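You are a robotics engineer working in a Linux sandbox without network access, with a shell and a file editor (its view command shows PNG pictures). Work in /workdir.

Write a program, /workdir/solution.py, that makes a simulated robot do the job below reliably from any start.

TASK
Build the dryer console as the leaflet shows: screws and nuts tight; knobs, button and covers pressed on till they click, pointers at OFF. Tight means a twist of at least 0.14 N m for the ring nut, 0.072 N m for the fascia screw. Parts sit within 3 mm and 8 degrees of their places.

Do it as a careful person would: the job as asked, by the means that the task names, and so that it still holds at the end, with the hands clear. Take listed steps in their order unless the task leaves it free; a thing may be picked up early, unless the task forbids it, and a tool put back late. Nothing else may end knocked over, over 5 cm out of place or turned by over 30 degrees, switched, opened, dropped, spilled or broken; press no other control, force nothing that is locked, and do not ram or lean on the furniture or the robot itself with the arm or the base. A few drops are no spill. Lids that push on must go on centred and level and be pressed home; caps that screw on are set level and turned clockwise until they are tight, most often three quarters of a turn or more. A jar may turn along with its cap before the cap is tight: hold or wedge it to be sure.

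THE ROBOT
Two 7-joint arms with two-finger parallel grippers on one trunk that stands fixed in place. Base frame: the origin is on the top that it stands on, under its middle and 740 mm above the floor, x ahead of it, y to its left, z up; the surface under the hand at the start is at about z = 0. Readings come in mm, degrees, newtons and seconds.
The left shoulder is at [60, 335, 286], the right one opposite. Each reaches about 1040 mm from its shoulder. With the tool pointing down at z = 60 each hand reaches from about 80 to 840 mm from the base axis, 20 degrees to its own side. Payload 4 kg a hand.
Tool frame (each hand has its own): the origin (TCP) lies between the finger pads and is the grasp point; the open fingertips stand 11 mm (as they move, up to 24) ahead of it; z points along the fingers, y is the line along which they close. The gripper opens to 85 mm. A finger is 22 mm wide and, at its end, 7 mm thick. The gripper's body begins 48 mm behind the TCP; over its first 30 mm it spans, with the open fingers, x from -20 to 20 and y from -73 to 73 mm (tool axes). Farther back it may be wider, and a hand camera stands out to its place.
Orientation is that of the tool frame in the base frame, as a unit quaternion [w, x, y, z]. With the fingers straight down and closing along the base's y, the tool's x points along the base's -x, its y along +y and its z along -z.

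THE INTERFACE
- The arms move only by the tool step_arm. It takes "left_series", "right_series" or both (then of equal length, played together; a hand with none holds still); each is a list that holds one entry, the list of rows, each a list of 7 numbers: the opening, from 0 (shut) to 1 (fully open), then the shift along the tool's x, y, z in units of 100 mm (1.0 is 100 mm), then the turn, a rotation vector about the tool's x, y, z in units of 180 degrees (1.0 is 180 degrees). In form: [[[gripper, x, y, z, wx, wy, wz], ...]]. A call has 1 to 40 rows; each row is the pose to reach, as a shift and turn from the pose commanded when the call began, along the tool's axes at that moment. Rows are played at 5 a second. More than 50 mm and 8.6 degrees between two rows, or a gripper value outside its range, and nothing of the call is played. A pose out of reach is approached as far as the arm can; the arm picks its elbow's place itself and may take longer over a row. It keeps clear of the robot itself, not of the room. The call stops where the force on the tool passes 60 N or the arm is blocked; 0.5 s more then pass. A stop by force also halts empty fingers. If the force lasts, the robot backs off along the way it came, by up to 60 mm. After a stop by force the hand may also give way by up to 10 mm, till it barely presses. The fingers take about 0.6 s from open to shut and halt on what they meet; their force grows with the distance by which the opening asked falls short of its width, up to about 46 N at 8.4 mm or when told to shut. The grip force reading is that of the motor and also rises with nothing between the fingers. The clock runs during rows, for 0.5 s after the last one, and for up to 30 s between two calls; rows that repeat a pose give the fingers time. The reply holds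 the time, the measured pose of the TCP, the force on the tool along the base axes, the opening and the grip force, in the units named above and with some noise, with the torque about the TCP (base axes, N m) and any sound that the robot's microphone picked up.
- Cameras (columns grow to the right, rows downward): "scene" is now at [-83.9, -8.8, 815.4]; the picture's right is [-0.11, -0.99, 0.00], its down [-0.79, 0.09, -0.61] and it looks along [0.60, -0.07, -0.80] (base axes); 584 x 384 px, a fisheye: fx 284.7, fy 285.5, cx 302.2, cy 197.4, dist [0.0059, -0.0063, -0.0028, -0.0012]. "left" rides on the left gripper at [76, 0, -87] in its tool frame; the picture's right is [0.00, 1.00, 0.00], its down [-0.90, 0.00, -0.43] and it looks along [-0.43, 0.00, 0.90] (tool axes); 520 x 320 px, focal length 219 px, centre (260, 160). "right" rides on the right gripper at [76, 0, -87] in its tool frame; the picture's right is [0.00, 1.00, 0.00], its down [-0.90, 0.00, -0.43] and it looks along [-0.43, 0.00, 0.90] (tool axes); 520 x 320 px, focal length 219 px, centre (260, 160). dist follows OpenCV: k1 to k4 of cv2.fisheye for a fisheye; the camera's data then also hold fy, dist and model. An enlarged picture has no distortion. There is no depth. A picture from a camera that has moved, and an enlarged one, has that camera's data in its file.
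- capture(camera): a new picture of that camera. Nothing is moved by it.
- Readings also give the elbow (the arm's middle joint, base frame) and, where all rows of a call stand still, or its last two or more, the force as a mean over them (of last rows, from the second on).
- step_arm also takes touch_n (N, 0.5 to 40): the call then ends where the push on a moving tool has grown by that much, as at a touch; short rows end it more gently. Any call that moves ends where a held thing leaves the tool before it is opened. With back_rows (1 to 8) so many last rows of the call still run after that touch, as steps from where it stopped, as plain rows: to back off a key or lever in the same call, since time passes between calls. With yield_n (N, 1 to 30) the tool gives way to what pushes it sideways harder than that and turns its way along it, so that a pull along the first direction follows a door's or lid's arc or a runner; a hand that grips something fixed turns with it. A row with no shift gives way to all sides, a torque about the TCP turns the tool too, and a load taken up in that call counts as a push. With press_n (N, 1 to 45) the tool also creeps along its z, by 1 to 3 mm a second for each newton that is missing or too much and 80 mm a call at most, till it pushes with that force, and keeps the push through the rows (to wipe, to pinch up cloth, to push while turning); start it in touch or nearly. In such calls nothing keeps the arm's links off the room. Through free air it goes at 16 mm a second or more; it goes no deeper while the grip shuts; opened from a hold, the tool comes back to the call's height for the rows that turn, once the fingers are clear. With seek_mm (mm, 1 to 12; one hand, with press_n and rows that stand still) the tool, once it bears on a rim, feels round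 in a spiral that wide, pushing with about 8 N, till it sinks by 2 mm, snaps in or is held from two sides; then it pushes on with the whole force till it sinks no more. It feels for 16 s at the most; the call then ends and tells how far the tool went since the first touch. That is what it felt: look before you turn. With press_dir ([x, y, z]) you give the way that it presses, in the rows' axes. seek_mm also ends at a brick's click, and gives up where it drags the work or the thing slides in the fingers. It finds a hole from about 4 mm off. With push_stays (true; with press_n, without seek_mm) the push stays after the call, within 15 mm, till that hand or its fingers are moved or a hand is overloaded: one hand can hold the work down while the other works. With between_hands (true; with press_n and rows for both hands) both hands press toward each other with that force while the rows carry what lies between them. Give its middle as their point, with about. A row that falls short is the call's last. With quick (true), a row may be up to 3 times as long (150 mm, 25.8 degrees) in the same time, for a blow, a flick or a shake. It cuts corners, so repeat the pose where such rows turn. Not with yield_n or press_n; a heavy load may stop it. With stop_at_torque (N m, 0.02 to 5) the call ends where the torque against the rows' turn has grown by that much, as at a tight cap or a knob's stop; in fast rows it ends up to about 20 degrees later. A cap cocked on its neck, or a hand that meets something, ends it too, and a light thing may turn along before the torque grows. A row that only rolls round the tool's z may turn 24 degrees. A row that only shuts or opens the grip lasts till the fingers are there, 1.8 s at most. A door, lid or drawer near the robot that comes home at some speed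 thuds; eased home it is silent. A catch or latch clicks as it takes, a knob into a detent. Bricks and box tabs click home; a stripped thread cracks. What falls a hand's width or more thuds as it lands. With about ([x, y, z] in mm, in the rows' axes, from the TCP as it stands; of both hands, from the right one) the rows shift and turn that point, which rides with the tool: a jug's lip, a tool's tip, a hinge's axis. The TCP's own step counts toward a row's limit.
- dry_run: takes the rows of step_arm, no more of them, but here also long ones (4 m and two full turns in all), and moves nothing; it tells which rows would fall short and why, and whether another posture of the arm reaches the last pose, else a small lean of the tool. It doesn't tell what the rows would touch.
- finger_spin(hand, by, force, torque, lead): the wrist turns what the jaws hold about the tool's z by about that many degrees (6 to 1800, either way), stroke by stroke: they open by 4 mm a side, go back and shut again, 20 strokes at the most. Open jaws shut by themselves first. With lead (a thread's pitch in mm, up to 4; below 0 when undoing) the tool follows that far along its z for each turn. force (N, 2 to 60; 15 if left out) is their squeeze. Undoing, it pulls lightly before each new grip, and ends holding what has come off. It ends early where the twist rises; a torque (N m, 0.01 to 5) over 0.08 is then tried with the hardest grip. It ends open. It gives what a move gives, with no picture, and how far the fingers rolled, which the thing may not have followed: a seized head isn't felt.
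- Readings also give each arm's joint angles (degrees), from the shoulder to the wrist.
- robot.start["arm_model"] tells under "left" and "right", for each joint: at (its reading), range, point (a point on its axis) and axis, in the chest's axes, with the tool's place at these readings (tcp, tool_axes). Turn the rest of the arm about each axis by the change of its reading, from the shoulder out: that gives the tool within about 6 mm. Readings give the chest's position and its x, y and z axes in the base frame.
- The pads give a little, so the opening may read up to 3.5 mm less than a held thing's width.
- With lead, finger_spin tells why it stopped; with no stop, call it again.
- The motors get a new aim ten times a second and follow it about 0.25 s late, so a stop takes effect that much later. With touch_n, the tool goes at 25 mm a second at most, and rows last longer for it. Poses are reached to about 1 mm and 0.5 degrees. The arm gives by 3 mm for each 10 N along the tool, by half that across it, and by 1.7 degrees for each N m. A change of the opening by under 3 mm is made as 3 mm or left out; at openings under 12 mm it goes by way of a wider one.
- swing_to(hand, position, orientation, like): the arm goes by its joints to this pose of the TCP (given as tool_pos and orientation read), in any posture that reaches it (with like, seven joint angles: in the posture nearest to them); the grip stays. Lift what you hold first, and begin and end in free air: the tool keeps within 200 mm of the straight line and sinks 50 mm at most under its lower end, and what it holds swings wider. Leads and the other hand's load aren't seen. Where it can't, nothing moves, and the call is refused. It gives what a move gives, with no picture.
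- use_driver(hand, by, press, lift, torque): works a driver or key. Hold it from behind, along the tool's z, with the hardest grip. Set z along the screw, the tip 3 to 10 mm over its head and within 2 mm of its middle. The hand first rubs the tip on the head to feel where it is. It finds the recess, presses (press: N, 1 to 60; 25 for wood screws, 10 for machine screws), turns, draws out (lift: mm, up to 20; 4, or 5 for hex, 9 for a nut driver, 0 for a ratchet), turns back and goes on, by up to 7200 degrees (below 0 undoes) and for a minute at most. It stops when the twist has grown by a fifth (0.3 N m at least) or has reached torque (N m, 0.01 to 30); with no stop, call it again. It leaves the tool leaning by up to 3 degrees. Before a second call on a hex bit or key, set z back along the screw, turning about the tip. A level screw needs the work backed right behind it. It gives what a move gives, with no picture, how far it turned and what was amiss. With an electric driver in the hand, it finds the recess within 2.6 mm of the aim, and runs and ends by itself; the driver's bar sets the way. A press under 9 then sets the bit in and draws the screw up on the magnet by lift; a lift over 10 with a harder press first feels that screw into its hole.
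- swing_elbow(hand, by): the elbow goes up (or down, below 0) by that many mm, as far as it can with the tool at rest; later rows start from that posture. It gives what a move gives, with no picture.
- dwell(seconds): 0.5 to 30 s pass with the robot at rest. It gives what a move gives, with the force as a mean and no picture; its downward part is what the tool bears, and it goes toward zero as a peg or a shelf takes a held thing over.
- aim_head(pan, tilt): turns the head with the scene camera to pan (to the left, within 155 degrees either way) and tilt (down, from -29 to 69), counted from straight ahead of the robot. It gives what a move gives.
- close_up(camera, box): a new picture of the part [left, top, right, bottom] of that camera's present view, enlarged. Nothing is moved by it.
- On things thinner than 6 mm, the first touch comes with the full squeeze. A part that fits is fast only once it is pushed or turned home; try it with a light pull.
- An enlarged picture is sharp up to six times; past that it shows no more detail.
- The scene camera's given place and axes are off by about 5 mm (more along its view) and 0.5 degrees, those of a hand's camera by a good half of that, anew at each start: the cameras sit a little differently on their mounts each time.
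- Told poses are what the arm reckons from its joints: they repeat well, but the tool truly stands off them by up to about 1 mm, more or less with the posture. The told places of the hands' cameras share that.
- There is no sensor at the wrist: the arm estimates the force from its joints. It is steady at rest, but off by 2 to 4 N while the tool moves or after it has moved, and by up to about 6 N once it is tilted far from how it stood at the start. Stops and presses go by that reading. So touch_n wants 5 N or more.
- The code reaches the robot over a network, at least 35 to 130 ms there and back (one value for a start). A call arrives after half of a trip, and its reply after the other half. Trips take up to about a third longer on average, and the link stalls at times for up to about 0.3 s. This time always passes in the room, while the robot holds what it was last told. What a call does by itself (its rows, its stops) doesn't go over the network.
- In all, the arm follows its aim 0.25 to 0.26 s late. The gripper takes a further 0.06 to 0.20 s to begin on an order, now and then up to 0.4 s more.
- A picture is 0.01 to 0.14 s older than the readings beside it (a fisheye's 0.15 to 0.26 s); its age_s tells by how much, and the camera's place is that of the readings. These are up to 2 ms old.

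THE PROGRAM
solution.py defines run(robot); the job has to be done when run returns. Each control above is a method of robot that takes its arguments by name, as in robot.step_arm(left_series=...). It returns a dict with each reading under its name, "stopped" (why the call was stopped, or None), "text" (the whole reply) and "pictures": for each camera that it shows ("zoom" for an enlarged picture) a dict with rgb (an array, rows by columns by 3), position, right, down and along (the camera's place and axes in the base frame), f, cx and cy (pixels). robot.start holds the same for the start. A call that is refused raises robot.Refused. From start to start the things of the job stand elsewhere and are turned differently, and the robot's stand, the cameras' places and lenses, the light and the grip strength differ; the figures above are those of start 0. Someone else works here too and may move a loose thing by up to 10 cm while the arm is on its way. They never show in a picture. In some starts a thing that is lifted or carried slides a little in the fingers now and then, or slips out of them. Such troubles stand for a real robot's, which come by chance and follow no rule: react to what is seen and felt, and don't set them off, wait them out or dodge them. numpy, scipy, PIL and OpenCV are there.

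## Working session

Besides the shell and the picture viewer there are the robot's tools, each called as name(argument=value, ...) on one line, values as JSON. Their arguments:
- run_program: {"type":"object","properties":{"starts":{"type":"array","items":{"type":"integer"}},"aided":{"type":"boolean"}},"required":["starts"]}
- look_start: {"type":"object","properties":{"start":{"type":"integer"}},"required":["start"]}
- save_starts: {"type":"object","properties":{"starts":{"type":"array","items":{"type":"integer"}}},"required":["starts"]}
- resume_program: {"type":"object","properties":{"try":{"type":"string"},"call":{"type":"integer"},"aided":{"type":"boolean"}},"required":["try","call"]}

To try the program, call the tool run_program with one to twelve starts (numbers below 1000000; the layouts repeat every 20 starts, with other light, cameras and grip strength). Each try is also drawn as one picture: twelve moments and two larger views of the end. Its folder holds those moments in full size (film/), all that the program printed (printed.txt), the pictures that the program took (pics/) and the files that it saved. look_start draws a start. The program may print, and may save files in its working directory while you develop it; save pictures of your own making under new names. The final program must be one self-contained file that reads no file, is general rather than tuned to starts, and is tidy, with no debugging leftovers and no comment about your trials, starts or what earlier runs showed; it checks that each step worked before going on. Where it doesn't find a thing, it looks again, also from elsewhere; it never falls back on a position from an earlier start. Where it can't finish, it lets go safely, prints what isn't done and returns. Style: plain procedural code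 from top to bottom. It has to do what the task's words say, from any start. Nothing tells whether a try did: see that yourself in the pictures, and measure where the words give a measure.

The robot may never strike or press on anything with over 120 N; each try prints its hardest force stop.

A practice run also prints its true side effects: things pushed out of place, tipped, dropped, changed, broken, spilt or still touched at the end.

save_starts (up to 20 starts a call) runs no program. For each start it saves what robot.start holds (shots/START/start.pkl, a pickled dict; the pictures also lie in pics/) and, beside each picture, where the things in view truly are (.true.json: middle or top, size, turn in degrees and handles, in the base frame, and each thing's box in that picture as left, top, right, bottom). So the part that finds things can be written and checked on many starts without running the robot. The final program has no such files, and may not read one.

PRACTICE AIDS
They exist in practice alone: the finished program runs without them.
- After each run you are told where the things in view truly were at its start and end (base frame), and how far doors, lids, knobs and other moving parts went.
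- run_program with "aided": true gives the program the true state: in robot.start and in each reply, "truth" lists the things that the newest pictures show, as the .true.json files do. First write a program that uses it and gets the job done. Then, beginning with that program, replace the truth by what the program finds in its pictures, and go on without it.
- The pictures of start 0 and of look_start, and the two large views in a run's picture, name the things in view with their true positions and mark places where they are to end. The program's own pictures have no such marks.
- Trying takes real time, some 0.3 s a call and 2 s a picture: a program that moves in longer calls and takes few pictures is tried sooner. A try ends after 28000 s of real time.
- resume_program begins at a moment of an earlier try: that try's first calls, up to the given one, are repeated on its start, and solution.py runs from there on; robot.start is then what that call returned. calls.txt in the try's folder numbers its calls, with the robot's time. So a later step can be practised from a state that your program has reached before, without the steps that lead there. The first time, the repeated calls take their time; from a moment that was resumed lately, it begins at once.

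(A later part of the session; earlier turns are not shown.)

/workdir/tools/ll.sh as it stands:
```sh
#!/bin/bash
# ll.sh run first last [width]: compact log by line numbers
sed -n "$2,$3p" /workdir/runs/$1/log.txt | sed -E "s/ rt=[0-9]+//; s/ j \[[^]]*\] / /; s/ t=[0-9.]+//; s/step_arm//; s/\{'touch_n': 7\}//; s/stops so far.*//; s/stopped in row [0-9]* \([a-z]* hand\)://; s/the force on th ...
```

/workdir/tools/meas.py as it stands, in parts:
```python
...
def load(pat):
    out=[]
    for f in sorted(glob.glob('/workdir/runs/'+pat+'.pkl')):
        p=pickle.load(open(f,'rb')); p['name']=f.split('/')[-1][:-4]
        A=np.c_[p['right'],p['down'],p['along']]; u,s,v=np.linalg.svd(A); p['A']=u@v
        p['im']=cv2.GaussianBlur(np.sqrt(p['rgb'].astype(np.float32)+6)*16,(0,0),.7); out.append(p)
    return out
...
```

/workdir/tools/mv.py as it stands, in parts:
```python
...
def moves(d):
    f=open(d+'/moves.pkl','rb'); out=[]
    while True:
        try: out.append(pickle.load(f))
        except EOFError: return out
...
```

```bash
cd /workdir; cat src/g_travel.py src/f_world.py
```

```text
# ---------------------------------------------------------------- getting about and looking round

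LEVELS = (115., 200., 310.)     # heights of the TCP for going from place to place
SWING_LEVEL = 150.              # and for laying the hand over
VIEWPOINTS = (("right", 520, -330), ("right", 590, -540), ("left", 340, 100), ("left", 560, 130), ("left", 380, -20),
              ("right", 600, -150), ("left", 620, 270), ("right", 420, -580), ("left", 380, 240), ("right", 560, -680))


def holding(hand):
    return GRIP[hand] == 0 and opening(hand) > 2.5


def at_least(pose, z):
    return raised(pose, max(0., z - pose[2, 3]))


def room_beside_leaflet(hand, poses, width):
    if "leaflet" not in PLACE:
        return 20.
    points = [carry(hand_pose(t[:3], t[3], t[4:]), hand_points(width)) for t in path_through(hand, poses, 20.)]
    return clearance(np.vstack(points), [(PLACE["leaflet"], SHAPES["leaflet"])])


def arrived(hand, goal):
    return np.linalg.norm(tool(hand)[:3, 3] - goal[:3, 3]) < 5 and angle_between(tool(hand), goal) < 3


def is_near(hand, goal):
    return apart(tool(hand), goal) < 12 and angle_between(tool(hand), goal) < 30


def stand_up(robot, hand, level):
    """Lifts the hand to a level and brings the arm back to its usual posture there."""
    move(robot, hand, at_least(tool(hand), level))
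    swing(robot, hand, at_ease(hand, at_least(tool(hand), level)[:3, 3]))


def travel(robot, hand, goal, grip=None):
    """Goes to a pose in free air, over the work and clear of the leaflet and the other hand."""
    other, side = "right" if hand == "left" else "left", -SIDE[hand]
    across = max(side * carry(goal, [[0, 0, 0], [0, 0, -WRIST_TO_TCP]])[:, 1])
    if side * tool(other)[1, 3] - across < 300:
        travel(robot, other, hand_pose((470, side * np.clip(across + 400, 400, 750), 240), 180))
    for attempt in range(3):
        if attempt == 2 or (lies_over(tool(hand)) and not is_near(hand, goal)):
            stand_up(robot, hand, LEVELS[-1] if attempt == 2 else SWING_LEVEL)
        if lies_over(goal) and not is_near(hand, goal):
            travel(robot, hand, at_ease(hand, at_least(goal, SWING_LEVEL)[:3, 3]), grip)
            swing(robot, hand, at_least(goal, SWING_LEVEL))
        poses, width = [goal], GRIP[hand] if grip is None else grip
        if not is_near(hand, goal):
            routes = ([at_least(tool(hand), level), at_least(goal, level), goal] for level in LEVELS)
            poses = max(routes, key=lambda route: min(room_beside_leaflet(hand, [tool(hand), *route], width), 12))
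        move(robot, hand, *poses, grip=grip)
        if arrived(hand, goal):
            return
    raise Mishap(f"the {hand} hand didn't get there")


def overview(robot, hand, x, y):
    travel(robot, hand, hand_pose((x, y, 310 if x < 540 else 250), 180, (0, -10)), None if holding(hand) else 85)
    return panorama(robot, hand)


def survey(robot, hand, x, y, missing=None, thorough=False, hints=()):
    """Looks round from high up and notes all that is seen; a thorough look also finds a missing part that has fallen."""
    view = overview(robot, hand, x, y)
    for name in ["housing", TRAYS[hand]] + ["leaflet"] * bool(hand == "left" and x < 400):
        note_fixture(view, name)
    if not holding(hand):
        note_parts(view)
    if missing == "fascia screw":
        note_screws(robot, hand, view, thorough)
    elif thorough and missing == "fascia":
        for pose, quality in search_fallen_fascia(view)[:1]:
            remember(missing, pose, quality)
    elif thorough:
        note_strays(view, missing)
        note_tumbled(robot, hand, view, missing, hints)


def viewpoint_for(point):
    """A hand and a place within its reach from which a point is well seen."""
    hand = "left" if point[1] > -60 else "right"
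    way = np.array([max(point[0] - 40, 340), point[1]]) - SHOULDER[hand][:2]
    return hand, *(SHOULDER[hand][:2] + way * min(1, 620 / np.linalg.norm(way)))


def find(robot, name, seat):
    """The most promising part for a seat; where there is none to speak of, the hands look round for it."""
    while LOST:
        point = LOST.pop()
        survey(robot, *viewpoint_for(point), missing=name, thorough=True, hints=[point])
    for thorough, viewpoint in product((False, True), VIEWPOINTS):
        if any(part["name"] == name and promise(part) > .4 for part in LOOSE):
            break
        survey(robot, *viewpoint, missing=name, thorough=thorough)
    else:
        FAILED.clear()
    parts = [part for part in LOOSE if part["name"] == name]
    if not parts:
        raise Trouble(f"no {name} is to be seen")
    return max(parts, key=lambda part: promise(part) + .5 * (apart(part["pose"], PLACE["housing"] @ seat) < 15))


def look(robot, hand, point, field):
    """An enlarged picture that shows at least so many mm round a point."""
    distance = np.linalg.norm(carry(inverse(tool(hand) @ MOUNT[hand]["true"]), point))
    return snap(robot, hand, point, float(np.clip(.6 * distance / field, 1.2, 6)))


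def see_housing(view, point):
    """Measures the housing where it is near a point. Returns whether it was seen."""
    prior = levelled(PLACE["housing"], 0.)
    for sigma in ([1.5, 1.5, .7, .2, .1, .3], [5, 5, .7, .2, .1, 1.5]):
        pose, quality = fit(view, SHAPES["housing"], prior, sigma, upright(point, yaw_of(prior)))
        if quality > .45:
            set_fixture("housing", pose)
            return True
    return False


def see_part(robot, hand, part, tab_hidden=False):
    """Takes a close look at a part, and at the console if it is on that, and notes how they stand."""
    name, shape = part["name"], SHAPES[part["name"]]
    middle = middle_of(name, part["pose"])
    view = look(robot, hand, middle, min(shape["size"] + 18 + 12 * on_console(middle), 110))
    covers = view["covers"]
    if on_console(middle):
        view["covers"] = covers + [(part["pose"], shape)]
        see_housing(view, middle)
    view["covers"] = covers + things(but=part)
    axes = upright(part["pose"][:3, 3], yaw_of(part["pose"]))
    spin = np.degrees(.8 / shape["size"]) if shape["period"] else .01
    if lying(part) and name == "fascia screw":
        results = [fit_lying_screw(view, middle, level_at(middle), .015)]
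    elif tilt_of(part["pose"]) > 7 and name != "fascia":
        results = [fit_leaning(view, name, fit_leaning(view, name, part["pose"])[0]) for _ in range(3)]
    else:
        results = [fit_part(view, name, part["pose"], [1.5, 1.5, .3, .3, .3, spin], axes, tab_hidden)]
        if results[0][1] < .65:
            pose, quality = fit_part(view, name, part["pose"], [4, 4, 3, 3, 3, 3 * spin], axes, tab_hidden)
            results.append((pose, quality - .05 - .02 * abs(pose[2, 3] - axes[2, 3]) * (results[0][1] > .5)))
    results = [(pose, quality - .04 * max(0, -3 - carry(pose, shape["edges"][:, :3])[:, 2].min())) for pose, quality in results]
    if max(map(match_of, results)) < .6 and not name.startswith("fascia"):
        pose, quality = seek_tumbled(view, name, middle, part)
        results.append((pose, quality - .08))
    part["pose"], quality = max(results, key=match_of)
    part["match"] = max(quality, .6)
    if quality < (.38 if lying(part) and name == "fascia screw" else .45):
        lose(part, middle)
        raise Mishap("it isn't where it was")


def lose(part, point):
    forget(part)
    LOST.append(np.r_[point[:2], level_at(point)])


def see_held(view, name, held):
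    """The pose of a held part in the tool frame; it may have slid down or swung between the pads."""
    prior, axes = view["tool"] @ held, view["tool"] @ shift(z=tip_length(HANDLING[name]["width"]) - 5)
    kept, slid = (fit(view, SHAPES[name], prior, [across, .15, down, .3, 2, .3], axes) for across, down in ((1.5, .7), (.1, 4)))
    pose, quality = slid if slid[0][2, 3] < prior[2, 3] - 2.5 and slid[1] > kept[1] - .01 else kept
    if quality < .42:
        pose, quality = fit(view, SHAPES[name], prior, [4, .15, 4, .3, 8, .3], axes)
    return inverse(view["tool"]) @ pose if quality > .5 else held


def see_both(robot, hand, name, held, point):
    """Measures a held part and the housing under it. Returns the part's pose in the tool frame, and whether the housing was seen."""
    for margin in (30, 75):
        view = look(robot, hand, point, min(SHAPES[name]["size"], 80) + margin)
        held = see_held(view, name, held)
        view["covers"].append((view["tool"] @ held, SHAPES[name]))
        if see_housing(view, point):
            return held, True
    return held, False


def see_pushed_back(robot, hand, name, held):
    """The pose in the tool frame of a part that may have been pushed up between the pads."""
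    view = look(robot, hand, middle_of(name, tool(hand) @ held), 25)
    view["covers"].append((PLACE["housing"], SHAPES["housing"]))
    pose, quality = fit(view, SHAPES[name], view["tool"] @ held, [.2, .2, 2.5, 1, 1, .01])
    return inverse(view["tool"]) @ pose if quality > .4 else held


def see_fascia_offset(robot, hand, held, seat):
    """How far the fascia's hole under a held screw stands beside the housing's thread."""
    axes = upright((PLACE["housing"] @ seat)[:3, 3], yaw_of(PLACE["housing"]))
    view = look(robot, hand, carry(axes, [0, 0, 15]), 45)
    view["covers"].append((view["tool"] @ held, SHAPES["fascia screw"]))
    home = PLACE["housing"] @ shift(z=RIM_Z)
    pose, quality = max((fit(view, SHAPES["fascia"], home, [by, by, .05, .02, .02, .3], axes) for by in (1.5, 4)), key=match_of)
    return (pose @ inverse(home) @ axes - axes)[:2, 3] * (quality > .45)
# ---------------------------------------------------------------- what stands where

def is_credible(part):
    """Whether a part matched well enough; more is asked of it where there are more of its kind than the console has."""
    better = sum(other["name"] == part["name"] and other["match"] > part["match"] for other in LOOSE)
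    return part["match"] > (.55 if better < WANTED.get(part["name"], 2) else .63)


def things(but=None):
    """Pose and shape of all that has been seen."""
    return [(pose, SHAPES[name]) for name, pose in PLACE.items()] + \
           [(part["pose"], SHAPES[part["name"]]) for part in LOOSE if part is not but and is_credible(part)]


def update_console():
    """Makes the fitted parts pieces of the housing's shape; the fascia's edges count once its screws hold it."""
    housing = SHAPES["housing"]
    housing.update(housing_shape())
    WANTED.update(Counter(name for name, _ in STEPS))
    for name, seat in FITTED:
        part, (x, y, z) = SHAPES[name], seat[:3, 3]
        WANTED[name] -= 1
        housing["blocks"] += [np.add(block, [x, x, y, y, z, z]) for block in part["blocks"]]
        housing["drums"] += [np.add(drum, [x, y, 0, z, z]) for drum in part["drums"]]
        housing["edges"] = np.vstack([housing["edges"], part["edges"] + [x, y, z, 0, 0, 0]])
        if name == "fascia":
            housing["edges"] = housing["edges"][(abs(housing["edges"][:, :3]) > [222, 29, FASCIA_Z]).any(1)]
        if name == "fascia screw" and not WANTED[name]:
            housing["edges"] = np.vstack([housing["edges"], SHAPES["fascia"]["edges"] + [0, 0, RIM_Z, 0, 0, 0]])


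def lies_on(name, point, hx, hy):
    return name in PLACE and (abs(carry(inverse(PLACE[name]), point)[..., :2]) < [hx, hy]).all(-1)


def on_console(point):
    return lies_on("housing", point, 230, 36)


def level_at(point):
    """The height of the surface under a point."""
    if on_console(point):
        return RIM_Z if WANTED["fascia"] else FASCIA_Z
    return TRAY_Z if any(lies_on(tray, point, *SHAPES[tray]["extent"]) for tray in TRAYS.values()) else 0.


def clearance(points, obstacles):
    """How far the nearest of the points stays from the obstacles, 20 mm at most."""
    least = 20.
    for pose, shape in obstacles:
        local = carry(inverse(pose @ shape["rest"]), points)
        local = local[np.linalg.norm(local[:, :2], axis=1) < 1.5 * shape["size"] + 20]
        if not len(local):
            continue
        for block in shape["blocks"]:
            least = min(least, np.maximum(block[0::2] - local, local - block[1::2]).max(1).min())
        for x, y, r, _, top in shape["drums"]:
            least = min(least, np.maximum(np.linalg.norm(local[:, :2] - [x, y], axis=1) - r, local[:, 2] - top).min())
    return least


def remember(name, pose, quality):
    """Notes a loose part, unless something that matches better stands in its place."""
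    rivals = [part for part in LOOSE if np.linalg.norm(middle_of(part["name"], part["pose"]) - middle_of(name, pose))
              < min(SHAPES[name]["size"], SHAPES[part["name"]]["size"], 25) * .8 + 2]
    if all(part["name"] == name or part["match"] < quality for part in rivals):
        for part in rivals:
            forget(part)
        LOOSE.append(dict(name=name, pose=pose, match=quality))


def forget(part):
    LOOSE[:] = [other for other in LOOSE if other is not part]


def set_fixture(name, pose):
    """Notes where a large thing stands; what lies on the housing goes along with it."""
    for part in LOOSE if name == "housing" else []:
        if on_console(part["pose"][:3, 3]):
            part["pose"] = pose @ inverse(PLACE[name]) @ part["pose"]
    PLACE[name] = pose


def levelled(pose, z):
    return upright([*pose[:2, 3], z], yaw_of(pose))


def settled(name, pose):
    """A pose made level, and put on what the part stands on if it is about that high."""
    level = level_at(pose[:3, 3])
    level = REST_Z if name == "fascia" and level < RIM_Z else level
    return levelled(pose, level if abs(pose[2, 3] - level) < 3.5 else pose[2, 3])


def note_fixture(view, name):
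    """Checks that a large thing is still where it was, or else searches the view for it."""
    if name in PLACE and fit(view, SHAPES[name], PLACE[name], [2, 2, 1, .2, .2, .4])[1] > .45:
        return
    for pose, quality in search_leaflet(view) if name == "leaflet" else search(view, name, 0., 2):
        side = carry(inverse(PLACE["housing"]), pose[:3, 3])[0] if "housing" in PLACE else 0
        if quality > .5 and {TRAYS["left"]: side > 0, TRAYS["right"]: side < 0}.get(name, True):
            return set_fixture(name, levelled(pose, 0.))


def is_gone(view, part):
    """Whether a wide view shows the whole of a part's place, and not the part."""
    shape, view = SHAPES[part["name"]], view | dict(covers=view["covers"] + things(but=part))
    return len(shape["dabs"]) and in_sight(view, carry(part["pose"], shape["dabs"]), 60).all() \
        and fit(view, shape, part["pose"], [3, 3, 2, 2, 2, 2])[1] < .4


def note_parts(view):
    """Searches the table and the trays in a wide view for the parts that are still wanted."""
    fixtures = [(pose, SHAPES[name]) for name, pose in PLACE.items()]
    if "housing" in PLACE:
        fixtures.append((PLACE["housing"], SHAPES["housing"] | solid([(-230, 230, -36, 36, 0, FASCIA_Z)])))
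    view = view | dict(covers=view["covers"] + fixtures)
    for part in [part for part in LOOSE if is_gone(view, part)]:
        forget(part)
    for name, count in WANTED.items():
        if count and name != "fascia screw":
            for pose, quality in search(view, name, REST_Z if name == "fascia" else TRAY_Z, count + 2)[::-1]:
                if name != "fascia" and tilt_of(pose) < 2.5:
                    pose = levelled(pose, level_at(pose[:3, 3]))
                if clearance(carry(pose, SHAPES[name]["dabs"]), fixtures) > -2 and not on_console(pose[:3, 3]):
                    remember(name, pose, quality)
                    if name == "fascia" and quality > .6 and abs(pose[2, 3] - REST_Z) < 6:
                        PLACE.setdefault("fascia rest", levelled(pose, 0.))
    for pose, quality in search(view, "post", TRAY_Z, 6):
        if lies_on("knob tray", pose[:3, 3], *SHAPES["knob tray"]["extent"]):
            remember("post", pose, quality)


def is_fitted(name, pose):
    """Whether what looks like a loose part is one that has been fitted there."""
    middle = shift(*middle_of(name, pose))
    return any(apart(PLACE["housing"] @ seat, middle) < (18 if other == name else 10) for other, seat in FITTED
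               if other == name or (tilt_of(pose) > 45 and other != "fascia"))


def failures(part):
    """How many attempts have failed with such a part at that place."""
    return sum(name == part["name"] and apart(pose, part["pose"]) < 20 for name, pose in FAILED)


def promise(part):
    """How well a part matched, with more for one on the console or a tray and less for each attempt that failed there."""
    level = level_at(part["pose"][:3, 3])
    return part["match"] + (.1 * (level > 0) + .3 * (level > TRAY_Z) if part["match"] > .55 else -.2) - .1 * failures(part)


def all_found(name):
    return sum(part["name"] == name and min(part["match"], promise(part)) > .6 for part in LOOSE) >= WANTED[name]


def note_strays(view, name):
    """Searches the console in a wide view for a part that has been left on it."""
    view = view | dict(covers=view["covers"] + [(PLACE["housing"], SHAPES["housing"])])
    feet = {SEAT_Z[name] + HANDLING[name][key] for key in ("stop", "mouth")} | {FLOOR_Z if WANTED["fascia"] else FASCIA_Z}
    for pose, quality in sorted((found for foot in feet for found in search(view, name, foot, 4, on_console)), key=match_of):
        if quality > .55 and not is_fitted(name, pose):
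            remember(name, pose, quality)


def seek_tumbled(view, name, point, but=None):
    """The pose and match of a part that has come to lie anyhow, about in line with a point."""
    level = level_at(on_plane(view, project(view, [point]), RIM_Z)[0])
    levels = {RIM_Z: (FLOOR_Z + 1, 14., RIM_Z - 3), FASCIA_Z: (TRAY_Z, FASCIA_Z)}.get(level, [level + 1])
    pose, quality = fit_tumbled(apart_from(view, things(but), 3 * scale_at(view, shift(*point))), name, point, levels)
    return pose, quality * (not is_fitted(name, pose))


def note_tumbled(robot, hand, view, name, hints):
    """Looks closely at what has a part's colour in a wide view, and at the hinted points, till it is found however it lies."""
    shape = SHAPES[name]
    others = [thing for thing in things() if thing[1] is not SHAPES["housing"]]
    points = specks(view | dict(covers=view["covers"] + others), 0., min(shape["size"], 35) / 6.5, shape["colour"])
    for point in [*points, *hints]:
        if all_found(name):
            break
        pose, quality = seek_tumbled(snap(robot, hand, point, 150 / max(shape["size"], 30)), name, point)
        if quality > .48:
            remember(name, pose, quality)


def note_standing_screws(robot, hand, view):
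    """Looks closely at the fascia's holes for screws that have been left standing in them."""
    name = "fascia screw"
    for pose in (PLACE["housing"] @ shift(x, 0, RIM_Z) for x in ENDS_X):
        head = carry(pose, [0, 0, SCREW_HEAD])
        if in_sight(view, head[None])[0] and not is_fitted(name, pose):
            close = snap(robot, hand, head, 6.) | dict(covers=view["covers"])
            if fit(close, SHAPES[name], pose, [2.5, 2.5, 1, 1, 1, .01])[1] > .55:
                remember(name, pose, .7)


def note_screws(robot, hand, view, thorough):
    """Looks closely at the specks in a wide view, and if need be all over the console, till the screws are found."""
    name = "fascia screw"
    others = [(pose, shape) for pose, shape in things() if shape is not SHAPES[name]]
    view = view | dict(covers=view["covers"] + others)
    points = specks(view, TRAY_Z, 1.)
    if thorough:
        note_standing_screws(robot, hand, view)
        patches = carry(PLACE["housing"], list(product(range(-216, 217, 27), (-17, 17), [FASCIA_Z + 3])))
        points += [point for point in patches[in_sight(view, patches)] if apart(shift(*point), view["camera"]) < 190]
    for point in points:
        if all_found(name):
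            break
        close = snap(robot, hand, point, 6.)
        close["covers"] += others
        pose, quality = fit(close, SHAPES["post"], upright(point, 0), [5, 5, .1, .01, .01, .01])
        if quality > .6 and not on_console(point):
            remember("post", pose, quality)
            continue
        pose, quality = fit_lying_screw(close, point, level_at(point), .003)
        if quality > .47 and in_sight(close, carry(pose, [[0, 0, 5], [0, 0, SCREW_HEAD]])).all() and not is_fitted(name, pose):
            remember(name, pose, quality)
```

```bash
cd /workdir; cat src/t_b.py; sed -n 150,216p src/b_shapes.py; tools/ll.sh runs/043_start1 195 260 200
```

```text
_survey1, _until = survey, [0]
def survey(robot, hand, x, y, **k):
    if _until[0] and _time.time() > _until[0]: raise Trouble("DEV TIMEOUT")
    _survey1(robot, hand, x, y, **k)
    if _until[0] and k.get("missing"):
        say("   TRUTH", [(t["centre"], t["yaw"], t.get("tilt")) for t in robot.capture(camera=hand).get("truth") or [] if t["name"] == k["missing"]])
def toss(robot, part, seat, rng, spots, lean):
    way = approach(robot, part, seat); hand = way["hand"]; take(robot, part, way)
    for _ in range(300):
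        point = spots()
        pose = hand_pose(point, 180 + azimuth(hand, point) + rng.uniform(-60, 60), lean * np.array([np.cos(a := rng.uniform(0, 7)), np.sin(a)]))
        if part["name"] == "fascia": pose = shift(*point - tool(hand)[:3, 3]) @ tool(hand)
        if slack(hand, pose) > 3 and room_at(pose, 40, 0., things(but=part)) > 6: break
    travel(robot, hand, pose)
    set_grip(robot, hand, opening(hand) + 14, 3); say("DROPPED at", tool(hand)[:3, 3].round())
    lose(part, tool(hand)[:3, 3]); back_off(robot)
def recover(robot, name, seat, done):
    FAILED.clear(); _until[0] = _time.time() + 520; t = robot.t; notes = []
    say("== recover", name)
    try:
        for _ in range(10):
            part = None
            try:
                part = find(robot, name, seat)
                if not done(part): bring(robot, part, seat)
                if done(part) and any(part is p for p in LOOSE):
                    print(name[-6:], "ok", round(robot.t - t), *notes); return part
            except (Mishap, robot.Refused) as e:
                FAILED.extend([(name, part["pose"])] if part else []); back_off(robot); notes.append(str(e)[-14:] + ";")
    except Trouble as e: notes.append(str(e))
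    print(name[-6:], "FAILED", *notes); say("== FAILED"); LOST.clear(); back_off(robot)
def run(robot):
    global promise, remember
    robot = Logged(robot); prepare(robot); keep("s00", _state())
    rng = np.random.default_rng(int(abs(MOUNT["left"]["true"][:3, 3]).sum() * 1000))
    late = lambda s: _time.time() - robot.t0 > s
    def fascia_drop(part):
        toss(robot, part, STEPS[6][1], rng, lambda: carry(PLACE["housing"], [rng.uniform(-10, 10), rng.uniform(-80, -45), 85]), 0)
        return recover(robot, "fascia", STEPS[6][1], lambda p: is_on(p, STEPS[6][1]))
    try:
        if PLACE["housing"][1, 3] > -165:
            for k in rng.permutation([13, 16, 14, 17, 15]):
                name, seat = STEPS[k]
                if late(1000): break
                part = max((p for p in LOOSE if p["name"] == name), key=promise); here = part["pose"][:3, 3]
                try: toss(robot, part, seat, rng, lambda: here + rng.uniform(.1, .8) * ((PLACE["housing"] @ seat)[:3, 3] + [75, 0, 0] - here) * [1, .3, 0] + [0, 0, 120], 28)
                except Mishap as e: print("toss:", e); LOST.clear(); back_off(robot); continue
                rest = [p["pose"] for p in LOOSE if p["name"] == name]
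                r0 = remember; remember = lambda n, pose, q: None if n == name and any(apart(pose, o) < 25 for o in rest) else r0(n, pose, q)
                kept = [p for p in LOOSE if p["name"] == name]; WANTED[name] = 1
                for i, p in enumerate(kept):
                    forget(p)
                    if p["match"] > .6: PLACE[f"x{i}"] = p["pose"]; SHAPES[f"x{i}"] = SHAPES[name]
                part = recover(robot, name, seat, lambda p: tilt_of(p["pose"]) < 8)
                remember = r0; LOOSE.extend(kept); update_console()
                for i in range(9): PLACE.pop(f"x{i}", 0)
            fascia_drop(find(robot, "fascia", STEPS[6][1]))
        else:
            install(robot, *STEPS[6]); name, seat = STEPS[8]
            part = recover(robot, name, seat, lambda p: is_on(p, seat))
            while not late(1250):
                if part:
                    spare = [p for p in LOOSE if p["name"] == name and p is not part]
                    for p in spare: forget(p)
                    try: toss(robot, part, seat, rng, lambda: carry(PLACE["knob tray"], [rng.uniform(-150, 100), rng.uniform(-20, 260), 62]), 0)
                    except Mishap as e: print("toss:", e); back_off(robot)
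                    p0 = promise; promise = lambda p: p0(p) - .3 * any(apart(p["pose"], o["pose"]) < 15 for o in spare)
                    part = recover(robot, name, seat, lambda p: is_on(p, seat)); promise = p0
                else:
                    part = recover(robot, name, seat, lambda p: is_on(p, seat))
    except Exception: say(_tb.format_exc()); print(_tb.format_exc()[-300:])
    back_off(robot)
    return make_shape(edges, rims + tools, [], z, 180., 190.) | dict(extent=(hx, hy))


SHAPES = {
    "housing": housing_shape(),
    "fascia": fascia_shape(),
    "timer switch": switch_shape("white"),
    "heat switch": switch_shape("blue"),
    "signal switch": switch_shape("green"),
    "buzzer": make_shape([ring(10.95, .2), ring(10.95, 25), ring(2, 26)], [], [(0, 0, 11, 0, 25)],
                         25., 0., 12., "orange", dabs_round(7, 26)),
    "time display": make_shape([cage(21.8, 13.7, .25, 27.8), frame(16.05, 7.05, 33.1, step=1.5)],
                               [(-21.9, 21.9, -13.9, 13.9, 0, 27.9), (-17.4, 17.4, -9.2, 9.2, 28, 33), (-6.3, 6.3, 13, 20, 4, 16.3)],
                               [], 30.5, 180., 27., "dark", [(x, y, 28) for x in (-20, -10, 0, 10, 20) for y in (-11.5, 11.5)]),
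    "start switch": make_shape([cage(10.8, 10.8, .25, 27.8), ring(3.6, 43)], [(-10.9, 10.9, -10.9, 10.9, 0, 27.9)],
                               [(0, 0, 4, 28, 42.5)], 27.8, 90., 16., "red", dabs_round(8, 28)),
    "end cover": cover_shape(),
    "ring nut": make_shape([ring(r, z) for r in (10.6, 6.8) for z in (0, 8.1)], [], [(0, 0, 10.6, 0, 8.1)],
                           8., 0., 12., "grey", dabs_round(8.7, 8)),
    "control knob": make_shape([ring(12.7, 0), ring(17.8, 0), ring(17.8, 7.9), ring(15.7, 23.7), ring(13.9, 25.9)], [],
                               [(0, 0, 17.8, 0, 7.9), (0, 0, 15.6, 7.9, 23.7), (0, 0, 13.9, 23.7, 25.9)],
                               24., 0., 19., "dark", dabs_round(10, 26)),
    "start button": make_shape([ring(4.6, 0), ring(10.9, 0), ring(10.9, 11.3), ring(9.4, 12.9)], [],
                               [(0, 0, 10.9, 0, 11.3), (0, 0, 9.4, 11.3, 12.9)], 12., 0., 12., "green", dabs_round(6, 13)),
    "fascia screw": make_shape([ring(r, z, step=1.) for r, z in ((1.6, 0), (4.45, 10.7), (4.45, 13.7), (3.5, 14.8))], [],
                               [(0, 0, 2.4, 1.3, 10.7), (0, 0, 4.45, 10.7, 13.7), (0, 0, 3.5, 13.7, 14.8)], 14., 0., 10.),
    "post": make_shape([ring(7.75, 0), ring(7.75, 13.5), ring(2.6, 13.5, step=1.)], [], [(0, 0, 7.75, 0, 13.5)], 13.5, 0., 9.),
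    "fascia rest": make_shape([frame(6.5, 40, REST_Z, x) for x in (-117, 135)] + [frame(150, 12, 5, step=6.)],
                              [(-123.5, -110.5, -40, 40, 0, REST_Z), (128.5, 141.5, -40, 40, 0, REST_Z), (-150, 150, -12, 12, 0, 5)], size=155.),
    "knob tray": tray_shape(94, 164.5, [(43, 75, -125, -18, 0, 34), (55, 62, -18, 80, 0, 18)]),
    "switch tray": tray_shape(89, 164, []),
    "leaflet": make_shape([frame(210, 148.5, 0, -210, 148.5, 5.)], [(-420, 0, 0, 297, -170, 0)], size=400.) | dict(rest=BOARD),
}

TABLE = solid([(-2000, 2000, -2000, 2000, -50, -5)]) | dict(size=2000.)

# How each part is handled. width: between the pads; tips: the height at which the fingertips grasp it; yaws: of the
# hand on it; asides: how far off the pads' middle it may be held; mouth and stop: its heights over its seat where it
# meets the seat's mouth and where it comes to a stop.
ALL_ROUND, ASIDES, LEANS = range(0, 360, 15), (0, 3, -3, 7, -7), (0, 12, -12, 24, -24, 36, -36)
HANDLING = {name: dict(zip(("width", "tips", "yaws", "asides", "mouth", "stop"), row), base=np.eye(4)) for name, *row in (
    *((name, 33.9, 15., (90, 270), ASIDES, 8.5, 0.) for name in ROTARY),
    ("buzzer", 21.8, 13., ALL_ROUND, ASIDES, 8.5, 0.),
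    ("time display", 43.9, 15., (90, 270), ASIDES, 8.5, 0.),
    ("start switch", 21.8, 16., (0, 90, 180, 270), ASIDES, 8.5, 0.),
    ("fascia", 58., .7, (0, 180), ASIDES, 15., 0.),
    ("fascia screw", 8.7, 7., ALL_ROUND, ASIDES, 10.5, 5.5),
    ("ring nut", 21.2, 1., ALL_ROUND, ASIDES, 9., 4.5),
    ("start button", 21.6, 4., ALL_ROUND, ASIDES, 7.5, 3.),
    ("control knob", 31.9, 12., ALL_ROUND, ASIDES, 21., 3.),
    ("end cover", 36., 13., (90, 270), (0, 14, -14, 24, -24), 7., 3.4))}

# A screw on its side is taken across its head, and stood in a hole by laying the hand over. Where that can't be done,
# it is taken in any manner that is free and laid on the fascia first.
BY_ITS_HEAD = HANDLING["fascia screw"] | dict(tips=.7, yaws=(0, 180), base=inverse(LYING_SCREW))
BY_ITS_SHANK = BY_ITS_HEAD | dict(width=4.8, asides=(0,), base=inverse(LYING_SCREW) @ shift(x=13))
ANYHOW = BY_ITS_HEAD | dict(width=14.5, yaws=ALL_ROUND, base=inverse(LYING_SCREW) @ shift(x=4))
SCREW_ON_ITS_SIDE = [BY_ITS_HEAD | dict(lean=lean, asides=asides, goals=["seat"])
                     for lean, asides in ((-8, (4.5, 6.5)), (-3, (6, 8.5)), (-14, (2.5,)))] \
    + [how | dict(lean=lean, goals=["fascia"]) for lean in LEANS[:5] for how in (BY_ITS_HEAD, BY_ITS_SHANK, ANYHOW)]

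# Any other part that has toppled is taken with the hand leaning by the first angle, turned up by the second and set on
# a tray, where it rocks onto its foot. The girths, along its y and its x, leave room for a tab on either side.
RIGHTINGS = ((-35, 90), (-25, 85), (-12, 75), (0, 65), (55, 90), (35, 70), (0, 0))
GIRTHS = dict.fromkeys(ROTARY, (46., 46.)) | {"time display": (40., 44.), "end cover": (79., 36.), "control knob": (35.6, 35.6)}

sed: can't read /workdir/runs/runs/043_start1/log.txt: No such file or directory
```

```bash
cd /workdir; cat tools/ll.sh; tools/ll.sh 043_start1 196 226 260; cat src/z_dev.py | head -70
```

```text
#!/bin/bash
# ll.sh run first last [width]: compact log by line numbers
sed -n "$2,$3p" /workdir/runs/$1/log.txt | sed -E "s/ rt=[0-9]+//; s/ j \[[^]]*\] / /; s/ t=[0-9.]+//; s/step_arm//; s/\{'touch_n': 7\}//; s/stops so far.*//; s/stopped in row [0-9]* \([a-z]* hand\)://; s/the force on the tool changed.*/touch/; s/ +/ /g; s/fascia screw/screw/; s/<(bring|install)//; s/SURVEY (p[0-9]+) \{[^}]*\}/SURVEY \1/; s/ d \[[^]]*\]//" | grep -v "back_off\|<overview" | cut -c1-${4:-140}
 TRUTH [([686.0, 167.0, 17.0], 91.0, 0), ([434.0, -476.0, 21.0], -49.0, 96), ([554.0, 165.0, 17.0], 91.0, 0)]
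 plan right w 47.6 lean -35 hand [ 440. -466. 34. 238. -30. 18.] target [-319. 27. 6. -6. 6. -156.] 0.2s
179 travel<travel r 6 [453.8, -443.7, 150.1] F [-0.5, 1.4, -0.8] w 47.3 0.1 
180 swing<travel swing_to r [454.0, -443.9, 150.2] F [0.0, 0.3, -0.7] w 47.3 0.1 
181 travel<approach r 2 [454.0, -444.4, 69.7] F [-0.7, 0.1, -1.0] w 47.3 0.1 
 fit v038 control knob q=0.71 [ 427.1 -487.7 21.8 -102.5 -5. -50.5] W
 fit v038 control knob q=0.71 [ 427.1 -487.8 21.8 -60.6 79. 31.1] W
 fit v038 control knob q=0.72 [ 427.4 -487.2 21.8 -100.5 -4.9 -51.2] W
 fit v038 control knob q=0.71 [ 427.4 -487.3 21.7 -61.2 75.8 29.2] W
 fit v038 control knob q=0.72 [ 427.4 -487.3 21.8 -100.6 -4.8 -51.3] W
 fit v038 control knob q=0.72 [ 427.3 -487.4 21.7 -61.2 76.3 29.4] W
 plan right w 47.6 lean -35 hand [ 440. -466. 35. 238. -30. 18.] target [-319. 27. 6. 1. 6. -48.] 0.2s
183 take r 1 [449.6, -450.1, 62.7] F [-0.8, 0.4, -0.9] w 47.3 0.1 
184 feel_down<take r 1 [440.1, -466.2, 35.3] F [-0.9, -0.2, -1.2] w 47.3 0.2 
185 take r 1 [440.0, -466.4, 35.0] F [-0.5, -0.1, -1.2] w 35.9 44.2 
186 stand_up<travel r 3 [441.1, -465.7, 150.7] F [-1.5, 0.7, -1.5] w 35.9 43.5 
187 swing<stand_up swing_to r [441.2, -465.3, 150.9] F [0.2, 1.1, -0.1] w 35.9 44.0 
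188 travel<travel r 3 [466.0, -492.6, 149.6] F [-0.1, 0.8, 0.0] w 35.9 44.4 
189 swing<travel swing_to r [465.9, -492.0, 150.2] F [-0.9, -0.5, -1.1] w 35.9 44.3 
190 swing_to REFUSED it found no way there; nothing moved
191 swing_to REFUSED it found no way there; nothing moved
192 put_back r 1 [466.0, -492.2, 149.8] F [-0.9, -0.5, -1.1] w 35.9 43.9 
193 travel<travel r 10 [439.8, -466.5, 150.2] F [-0.3, 0.1, -0.8] w 35.9 44.0 
194 swing<travel swing_to r [439.6, -466.0, 150.0] F [-0.5, -0.2, -0.4] w 35.9 44.3 
195 swing<travel swing_to r [439.9, -466.4, 150.0] F [-0.6, -0.3, -1.9] w 35.9 44.2 
196 travel<put_back r 1 [440.7, -467.0, 149.9] F [-0.6, -0.7, -1.2] w 35.9 44.4 
197 feel_down<put_back r 4 [440.7, -466.0, 35.0] F [0.1, 1.4, -0.2] w 35.9 43.9 STOP touch
198 release<put_back r 3 [440.6, -466.2, 35.0] F [-0.2, 0.6, -1.2] w 43.7 0.1 
199 release<put_back r 2 [439.7, -465.9, 80.0] F [-0.7, 0.3, -0.6] w 43.7 0.0 
!! MISHAP the right arm can't swing round there


# ================================================================ development only
import pickle as _pickle, time as _time, sys as _sys, traceback as _tb
np.set_printoptions(precision=2, suppress=True, linewidth=170)
_LOG = open("log.txt", "a")
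_R = [None]
def say(*a):
    print(*a, file=_LOG, flush=True)
class Logged:
    def __init__(self, robot):
        self._r, self.start, self.Refused, self.n, self.t0, self.t = robot, robot.start, robot.Refused, 0, _time.time(), 0
        _R[0] = self
    def __getattr__(self, name):
        def call(**k):
            self.n += 1
            try:
                r = getattr(self._r, name)(**k)
            except self.Refused as e:
                say(self.n, name, "REFUSED", e); raise
            h = k.get("hand") or k.get("camera") or ("left" if "left_series" in k else "right")
            opt = {a: b for a, b in k.items() if not a.endswith("_series") and a not in ("hand", "position", "orientation", "like", "camera")}
            f = _sys._getframe(1); who = []
            while f and len(who) < 2:
                if f.f_code.co_name not in ("play", "move", "call", "set_grip", "<lambda>", "snap", "look", "_w"): who.append(f.f_code.co_name)
                f = f.f_back
            if h + "_tool_pos" in r:
                _pickle.dump((self.n, name, h, k, {a: b for a, b in r.items() if a not in ("pictures", "truth")}), open("moves.pkl", "ab"))
                self.t = r['time']
                extra = [f"{a}:{b}" for a, b in r.items() if not a.startswith(("left_", "right_", "chest", "head pan")) and "joints allow" not in a and a not in ("text", "time", "stopped", "truth", "pictures") and not a.startswith("stopped")]
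                say(self.n, f"t={r['time']} rt={_time.time() - self.t0:.0f}", "<".join(who), name, h[0], len(k[h + "_series"][0]) if h + "_series" in k else "", opt or "", r[h + "_tool_pos"], "F", r[h + "_force"], "w", r[h + "_grip_width"], r[h + "_finger_force"], "j", [round(j) for j in r[h + "_joint angles"]], ("STOP " + r["stopped"][:150]) if r["stopped"] else "", *extra)
            return r
        return call
def keep(name, thing):
    def strip(t):
        if isinstance(t, dict): return {k: strip(v) for k, v in t.items() if k not in ("image", "fields", "drawn", "is_new")}
        if isinstance(t, (list, tuple)): return type(t)(strip(v) for v in t)
        return t
    _pickle.dump(strip(thing), open(name + ".pkl", "wb"))
_NAMES = {id(s): n for n, s in SHAPES.items()}
_fit0, _count = fit, [0]
def fit(view, shape, prior, sigma, axes=None):
    pose, q = _fit0(view, shape, prior, sigma, axes)
    who = _sys._getframe(1).f_code.co_name
    if view["rgb"].shape[1] < 600 and who != "fit_lying_screw":
        _tag(view)
        name = _NAMES.get(id(shape), "?")
        a = prior if axes is None else axes
        say("   fit", view["tag"], name, f"q={q:.2f}", as_vector(pose).round(1), "d", as_vector(inverse(a) @ pose @ inverse(prior) @ a).round(1), "W" * (max(sigma[:3]) > 3))
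        colour = (0, 255, 255) if max(sigma[:3]) > 3 else (255, 0, 0)
        for p in visible_edges(view, shape, pose)[1]:
            cv2.circle(view["drawn"], tuple(int(x) for x in ((p - .5) * 16).round()), 8, colour, -1, cv2.LINE_AA, 4)
        cv2.imwrite(view["tag"] + ".jpg", view["drawn"][..., ::-1])
        view["fits"].append((name, prior, sigma, axes, pose, q, list(view["covers"]), shape if name == "housing" else None))
        keep(view["tag"], view)
    return pose, q
def _tag(view):
    if "tag" not in view:
        _count[0] += 1; view["tag"] = f"v{_count[0]:03d}"; view["drawn"] = view["rgb"].copy(); view["fits"] = []
        cv2.putText(view["drawn"], str(_count[0]), (4, 22), 0, .8, (255, 255, 0), 2)
_fls0 = fit_lying_screw
def fit_lying_screw(view, point, level, doubt):
    pose, q = _fls0(view, point, level, doubt); _tag(view)
    say("   speck", view["tag"], point.round(0), f"q={q:.2f}", as_vector(pose).round(1))
    for p in visible_edges(view, SHAPES["fascia screw"], pose)[1]:
        cv2.circle(view["drawn"], tuple(int(x) for x in ((p - .5) * 16).round()), 8, (255, 0, 0), -1, cv2.LINE_AA, 4)
    cv2.imwrite(view["tag"] + ".jpg", view["drawn"][..., ::-1]); view["point"] = point; view["level"] = level; keep(view["tag"], view)
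    return pose, q
_pan0, _pans = panorama, [0]
def panorama(robot, hand):
```

```bash
cd /workdir; python3 - <<'E'
import pickle, numpy as np
np.set_printoptions(precision=0, suppress=True, linewidth=170)
f=open('runs/043_start1/moves.pkl','rb')
while True:
    try: n,name,h,k,r=pickle.load(f)
    except EOFError: break
    if name=='swing_to' and 120<n<225: print(n,h,np.array(k['position']),np.array(k['like']),'->',np.array(r[h+'_joint angles']))
E
grep -n "plan " runs/043_start1/log.txt | sed -n 1,40p | cut -c1-170
```

```text
126 right [598.  84. 150.] [46. 60. -1. 40. 19. 80. 39.] -> [45. 59. -2. 41. 20. 80. 39.]
127 right [598.  85. 150.] [53. 60.  0. 48. 36. 77. 79.] -> [52. 59. -2. 49. 38. 76. 78.]
131 right [599.  85. 150.] [46. 60. -1. 40. 19. 81. 39.] -> [45. 59. -2. 41. 20. 80. 39.]
132 right [598.  85. 150.] [38. 61.  0. 34.  0. 85.  0.] -> [37. 61. -2. 35.  2. 84. -0.]
134 right [590.  63. 150.] [43. 51. -2. 58. 17. 66. 32.] -> [42. 50. -3. 59. 18. 65. 32.]
135 right [590.  63. 150.] [47. 47. -1. 72. 31. 52. 64.] -> [46. 46. -2. 73. 33. 51. 63.]
136 right [590.  63. 150.] [49. 43.  0. 84. 46. 38. 96.] -> [48. 43. -0. 85. 46. 38. 96.]
143 right [615.  62. 151.] [46. 49. -0. 66. 31. 55. 64.] -> [46. 49. -1. 67. 32. 54. 64.]
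144 right [615.  62. 151.] [42. 55. -0. 50. 15. 70. 32.] -> [42. 54.  0. 51. 15. 69. 32.]
145 right [616.  62. 151.] [36. 61.  0. 33.  0. 85.  0.] -> [35. 61.  1. 35. -0. 84.  1.]
147 right [ 430. -491.  149.] [ -5.  16.  12. 129.  26.  18.   0.] -> [ -6.  16.  11. 129.  25.  18.   2.]
148 right [ 432. -492.  149.] [-23.  15.   8. 140.  61. -12. -10.] -> [-26.  14.   5. 140.  62. -11. -10.]
149 right [ 431. -491.  150.] [-50.  24.   4. 135.  95. -43. -19.] -> [-51.  24.   4. 134.  96. -43. -20.]
150 right [ 431. -491.  150.] [-57.  43.   0. 106. 130. -73. -29.] -> [-58.  43.  -1. 105. 131. -73. -30.]
156 right [ 431. -491.  151.] [-47.  20.  -0. 138.  87. -33. -20.] -> [-49.  20.  -1. 137.  89. -33. -21.]
157 right [ 431. -491.  151.] [-19.  14.  -0. 135.  44.   7. -10.] -> [-23.  14.  -3. 134.  42.   8.  -7.]
158 right [ 431. -491.  151.] [-23.  24.   0. 108.   0.  48.   0.] -> [-23.  24.   1. 108.  -0.  48.   1.]
180 right [ 454. -444.  150.] [ 5. 38.  0. 95. 29. 72. 38.] -> [ 4. 38. -1. 95. 30. 72. 38.]
187 right [ 441. -466.  151.] [-19.  24.   0. 108.   0.  48.  -0.] -> [-19.  24.   1. 108.  -1.  48.   1.]
189 right [ 466. -492.  150.] [-16.  17.   1. 129.  42.   9. -10.] -> [-17.  17.   1. 129.  40.   9.  -7.]
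194 right [ 440. -467.  150.] [-14.  29.  -7. 103.  20.  59.  16.] -> [-14.  29.  -7. 102.  19.  59.  17.]
195 right [ 440. -467.  150.] [ 2. 36.  0. 98. 30. 70. 39.] -> [ 2. 36.  0. 98. 31. 69. 39.]
202 right [ 440. -467.  150.] [-19.  24.   0. 109.   0.  48.   0.] -> [-19.  24.   2. 108.  -1.  48.   2.]
204 right [ 454. -444.  150.] [ 5. 38.  0. 95. 29. 72. 38.] -> [ 4. 38. -1. 95. 30. 72. 38.]
211 right [ 441. -466.  150.] [-19.  24.   0. 108.  -0.  48.   0.] -> [-19.  24.   2. 108.  -1.  48.   2.]
213 right [ 430. -491.  150.] [-17.  14.   2. 135.  42.   7.  -8.] -> [-19.  14.   2. 134.  39.   7.  -4.]
218 right [ 441. -466.  150.] [-14.  29.  -8. 102.  20.  59.  15.] -> [-14.  29.  -7. 102.  19.  59.  16.]
219 right [ 441. -466.  150.] [ 2. 37.  0. 98. 30. 70. 39.] -> [ 2. 37.  0. 98. 30. 70. 39.]
46:   plan right w 43.9 lean 12 hand [618. 163.  39. 240.  10.  -6.] target [-155.    0.   40.    0.    0.    0.] 1.0s
50:   plan right w 43.9 lean 12 hand [618. 162.  39. 242.  11.  -6.] target [-155.    0.   40.    0.    0.    0.] 1.0s
64:   plan right w 47.6 lean -35 hand [628.  57.  32. 103.  34.   8.] target [-330.   33.   22.  -37.   92.  -79.] 0.2s
76:   plan right w 47.6 lean -35 hand [618.  64.  27. 337. -14. -32.] target [-330.   68.   22.   60.   67.   19.] 0.2s
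91:   plan left w 47.6 lean -35 hand [616.  60.  27.   8.   5. -35.] target [411.  51.  22.  25.  87.  26.] 0.2s
107:   plan left w 47.6 lean -35 hand [620.  69.  26. 313. -26. -24.] target [411.  51.  22. -45.  81. -45.] 1.7s
122:   plan left w 47.6 lean -35 hand [616.  60.  27.  10.   6. -34.] target [411.  51.  22.  49.  79.  50.] 0.2s
133:   plan right w 47.6 lean -35 hand [618.  68.  30. 321. -22. -27.] target [-330.   68.   22.   38.   75.   -5.] 0.2s
145:   plan right w 47.6 lean -35 hand [616.  63.  27. 358.  -1. -35.] target [-330.   68.   22.   47.   76.    4.] 0.3s
160:   plan right w 47.6 lean -35 hand [616.  62.  27. 356.  -2. -36.] target [-330.   68.   22.  102.    8.   86.] 1.3s
197:   plan right w 47.6 lean -35 hand [ 440. -466.   34.  238.  -30.   18.] target [-319.   27.    6.   -6.    6. -156.] 0.2s
207:   plan right w 47.6 lean -35 hand [ 440. -466.   35.  238.  -30.   18.] target [-319.   27.    6.    1.    6.  -48.] 0.2s
227:   plan right w 47.6 lean -35 hand [ 440. -466.   35.  238.  -30.   18.] target [-319.   62.    6.    1.    6.  -48.] 0.2s
239:   plan right w 47.6 lean -35 hand [ 441. -466.   35.  238.  -30.   19.] target [-319.   62.    6.    1.    6.  -49.] 0.2s
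259:   plan right w 47.6 lean -25 hand [ 440. -468.   37.  238.  -21.   13.] target [-320.   62.    7.    1.   11.  -48.] 0.5s
269:   plan right w 47.6 lean -25 hand [ 440. -468.   37.  238.  -21.   13.] target [-321.   62.    8.    2.   13.  -45.] 0.4s
283:   plan right w 70.0 lean 0 hand [ 640. -167.   37.  260.    0.   -0.] target [ 0.  0. 33.  0.  0.  0.] 0.0s
290:   plan right w 70.0 lean 0 hand [ 640. -167.   36.  260.    0.    0.] target [ 0.  0. 33.  0.  0.  0.] 0.0s
303:   plan right w 70.0 lean 0 hand [ 592. -163.   32.  268.   -3.    0.] target [ 0.  0. 33.  0.  0.  0.] 0.0s
306:   plan right w 70.0 lean 0 hand [ 593. -162.   32.  268.   -3.    0.] target [ 0.  0. 33.  0.  0.  0.] 0.0s
```

```bash
cd /workdir; for s in 2 3 4 5 9 12 15; do d=runs/043_start$s; echo "#### $d"; grep -n "== \|MISHAP\|REFUSED" $d/log.txt | sed 's/!! MISHAP//; s/recover fascia screw/R/' | cut -c1-50 | tr '\n' ';' | cut -c1-900; echo; done
```

```text
#### runs/043_start2
27:== step 6 fascia call 53 t=70.2;55:== R;84: it slipped from the fingers;142:== R;257: it can't be lined up;311: it can't be lined up;366: it can't be lined up;386:== FAILED;388:== R;394: it isn't where it was;540: it can't be lined up;607: it can't be lined up;627:== FAILED;

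#### runs/043_start3
64:== step 6 fascia call 67 t=70.3;102:== R;159:== R;174: it isn't where it was;298: it slipped from the fingers;299:== R;306: it isn't where it was;308:== R;469: the left hand didn't get there;490: the left hand didn't get there;513:== FAILED;

#### runs/043_start4
24:== step 6 fascia call 46 t=69.8;50:== R;104:== R;278:== R;314: the fingers came down on something;322: the fingers came down on something;389: it can't be lined up;490:== FAILED;

#### runs/043_start5
29:== step 6 fascia call 49 t=69.0;55:== R;110:== R;154: no grip on it is free;231:== R;331:== R;379: no grip on it is free;452: no grip on it is free;605: no grip on it is free;607:== FAILED;

#### runs/043_start9
24:== step 6 fascia call 51 t=74.4;87:== R;142:== R;265: it isn't where it was;391:== R;

#### runs/043_start12
23:== step 6 fascia call 45 t=67.3;51:== R;103:== R;187: it can't be lined up;240: it can't be lined up;354: it isn't where it was;356:== FAILED;358:== R;412: it can't be lined up;465: it can't be lined up;518: it can't be lined up;551:== FAILED;

#### runs/043_start15
26:== step 6 fascia call 47 t=67.2;90:== R;171:== R;333: it can't be lined up;389:== FAILED;390:== R;442: it can't be lined up;495: it can't be lined up;559: it can't be lined up;660:== FAILED;
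```

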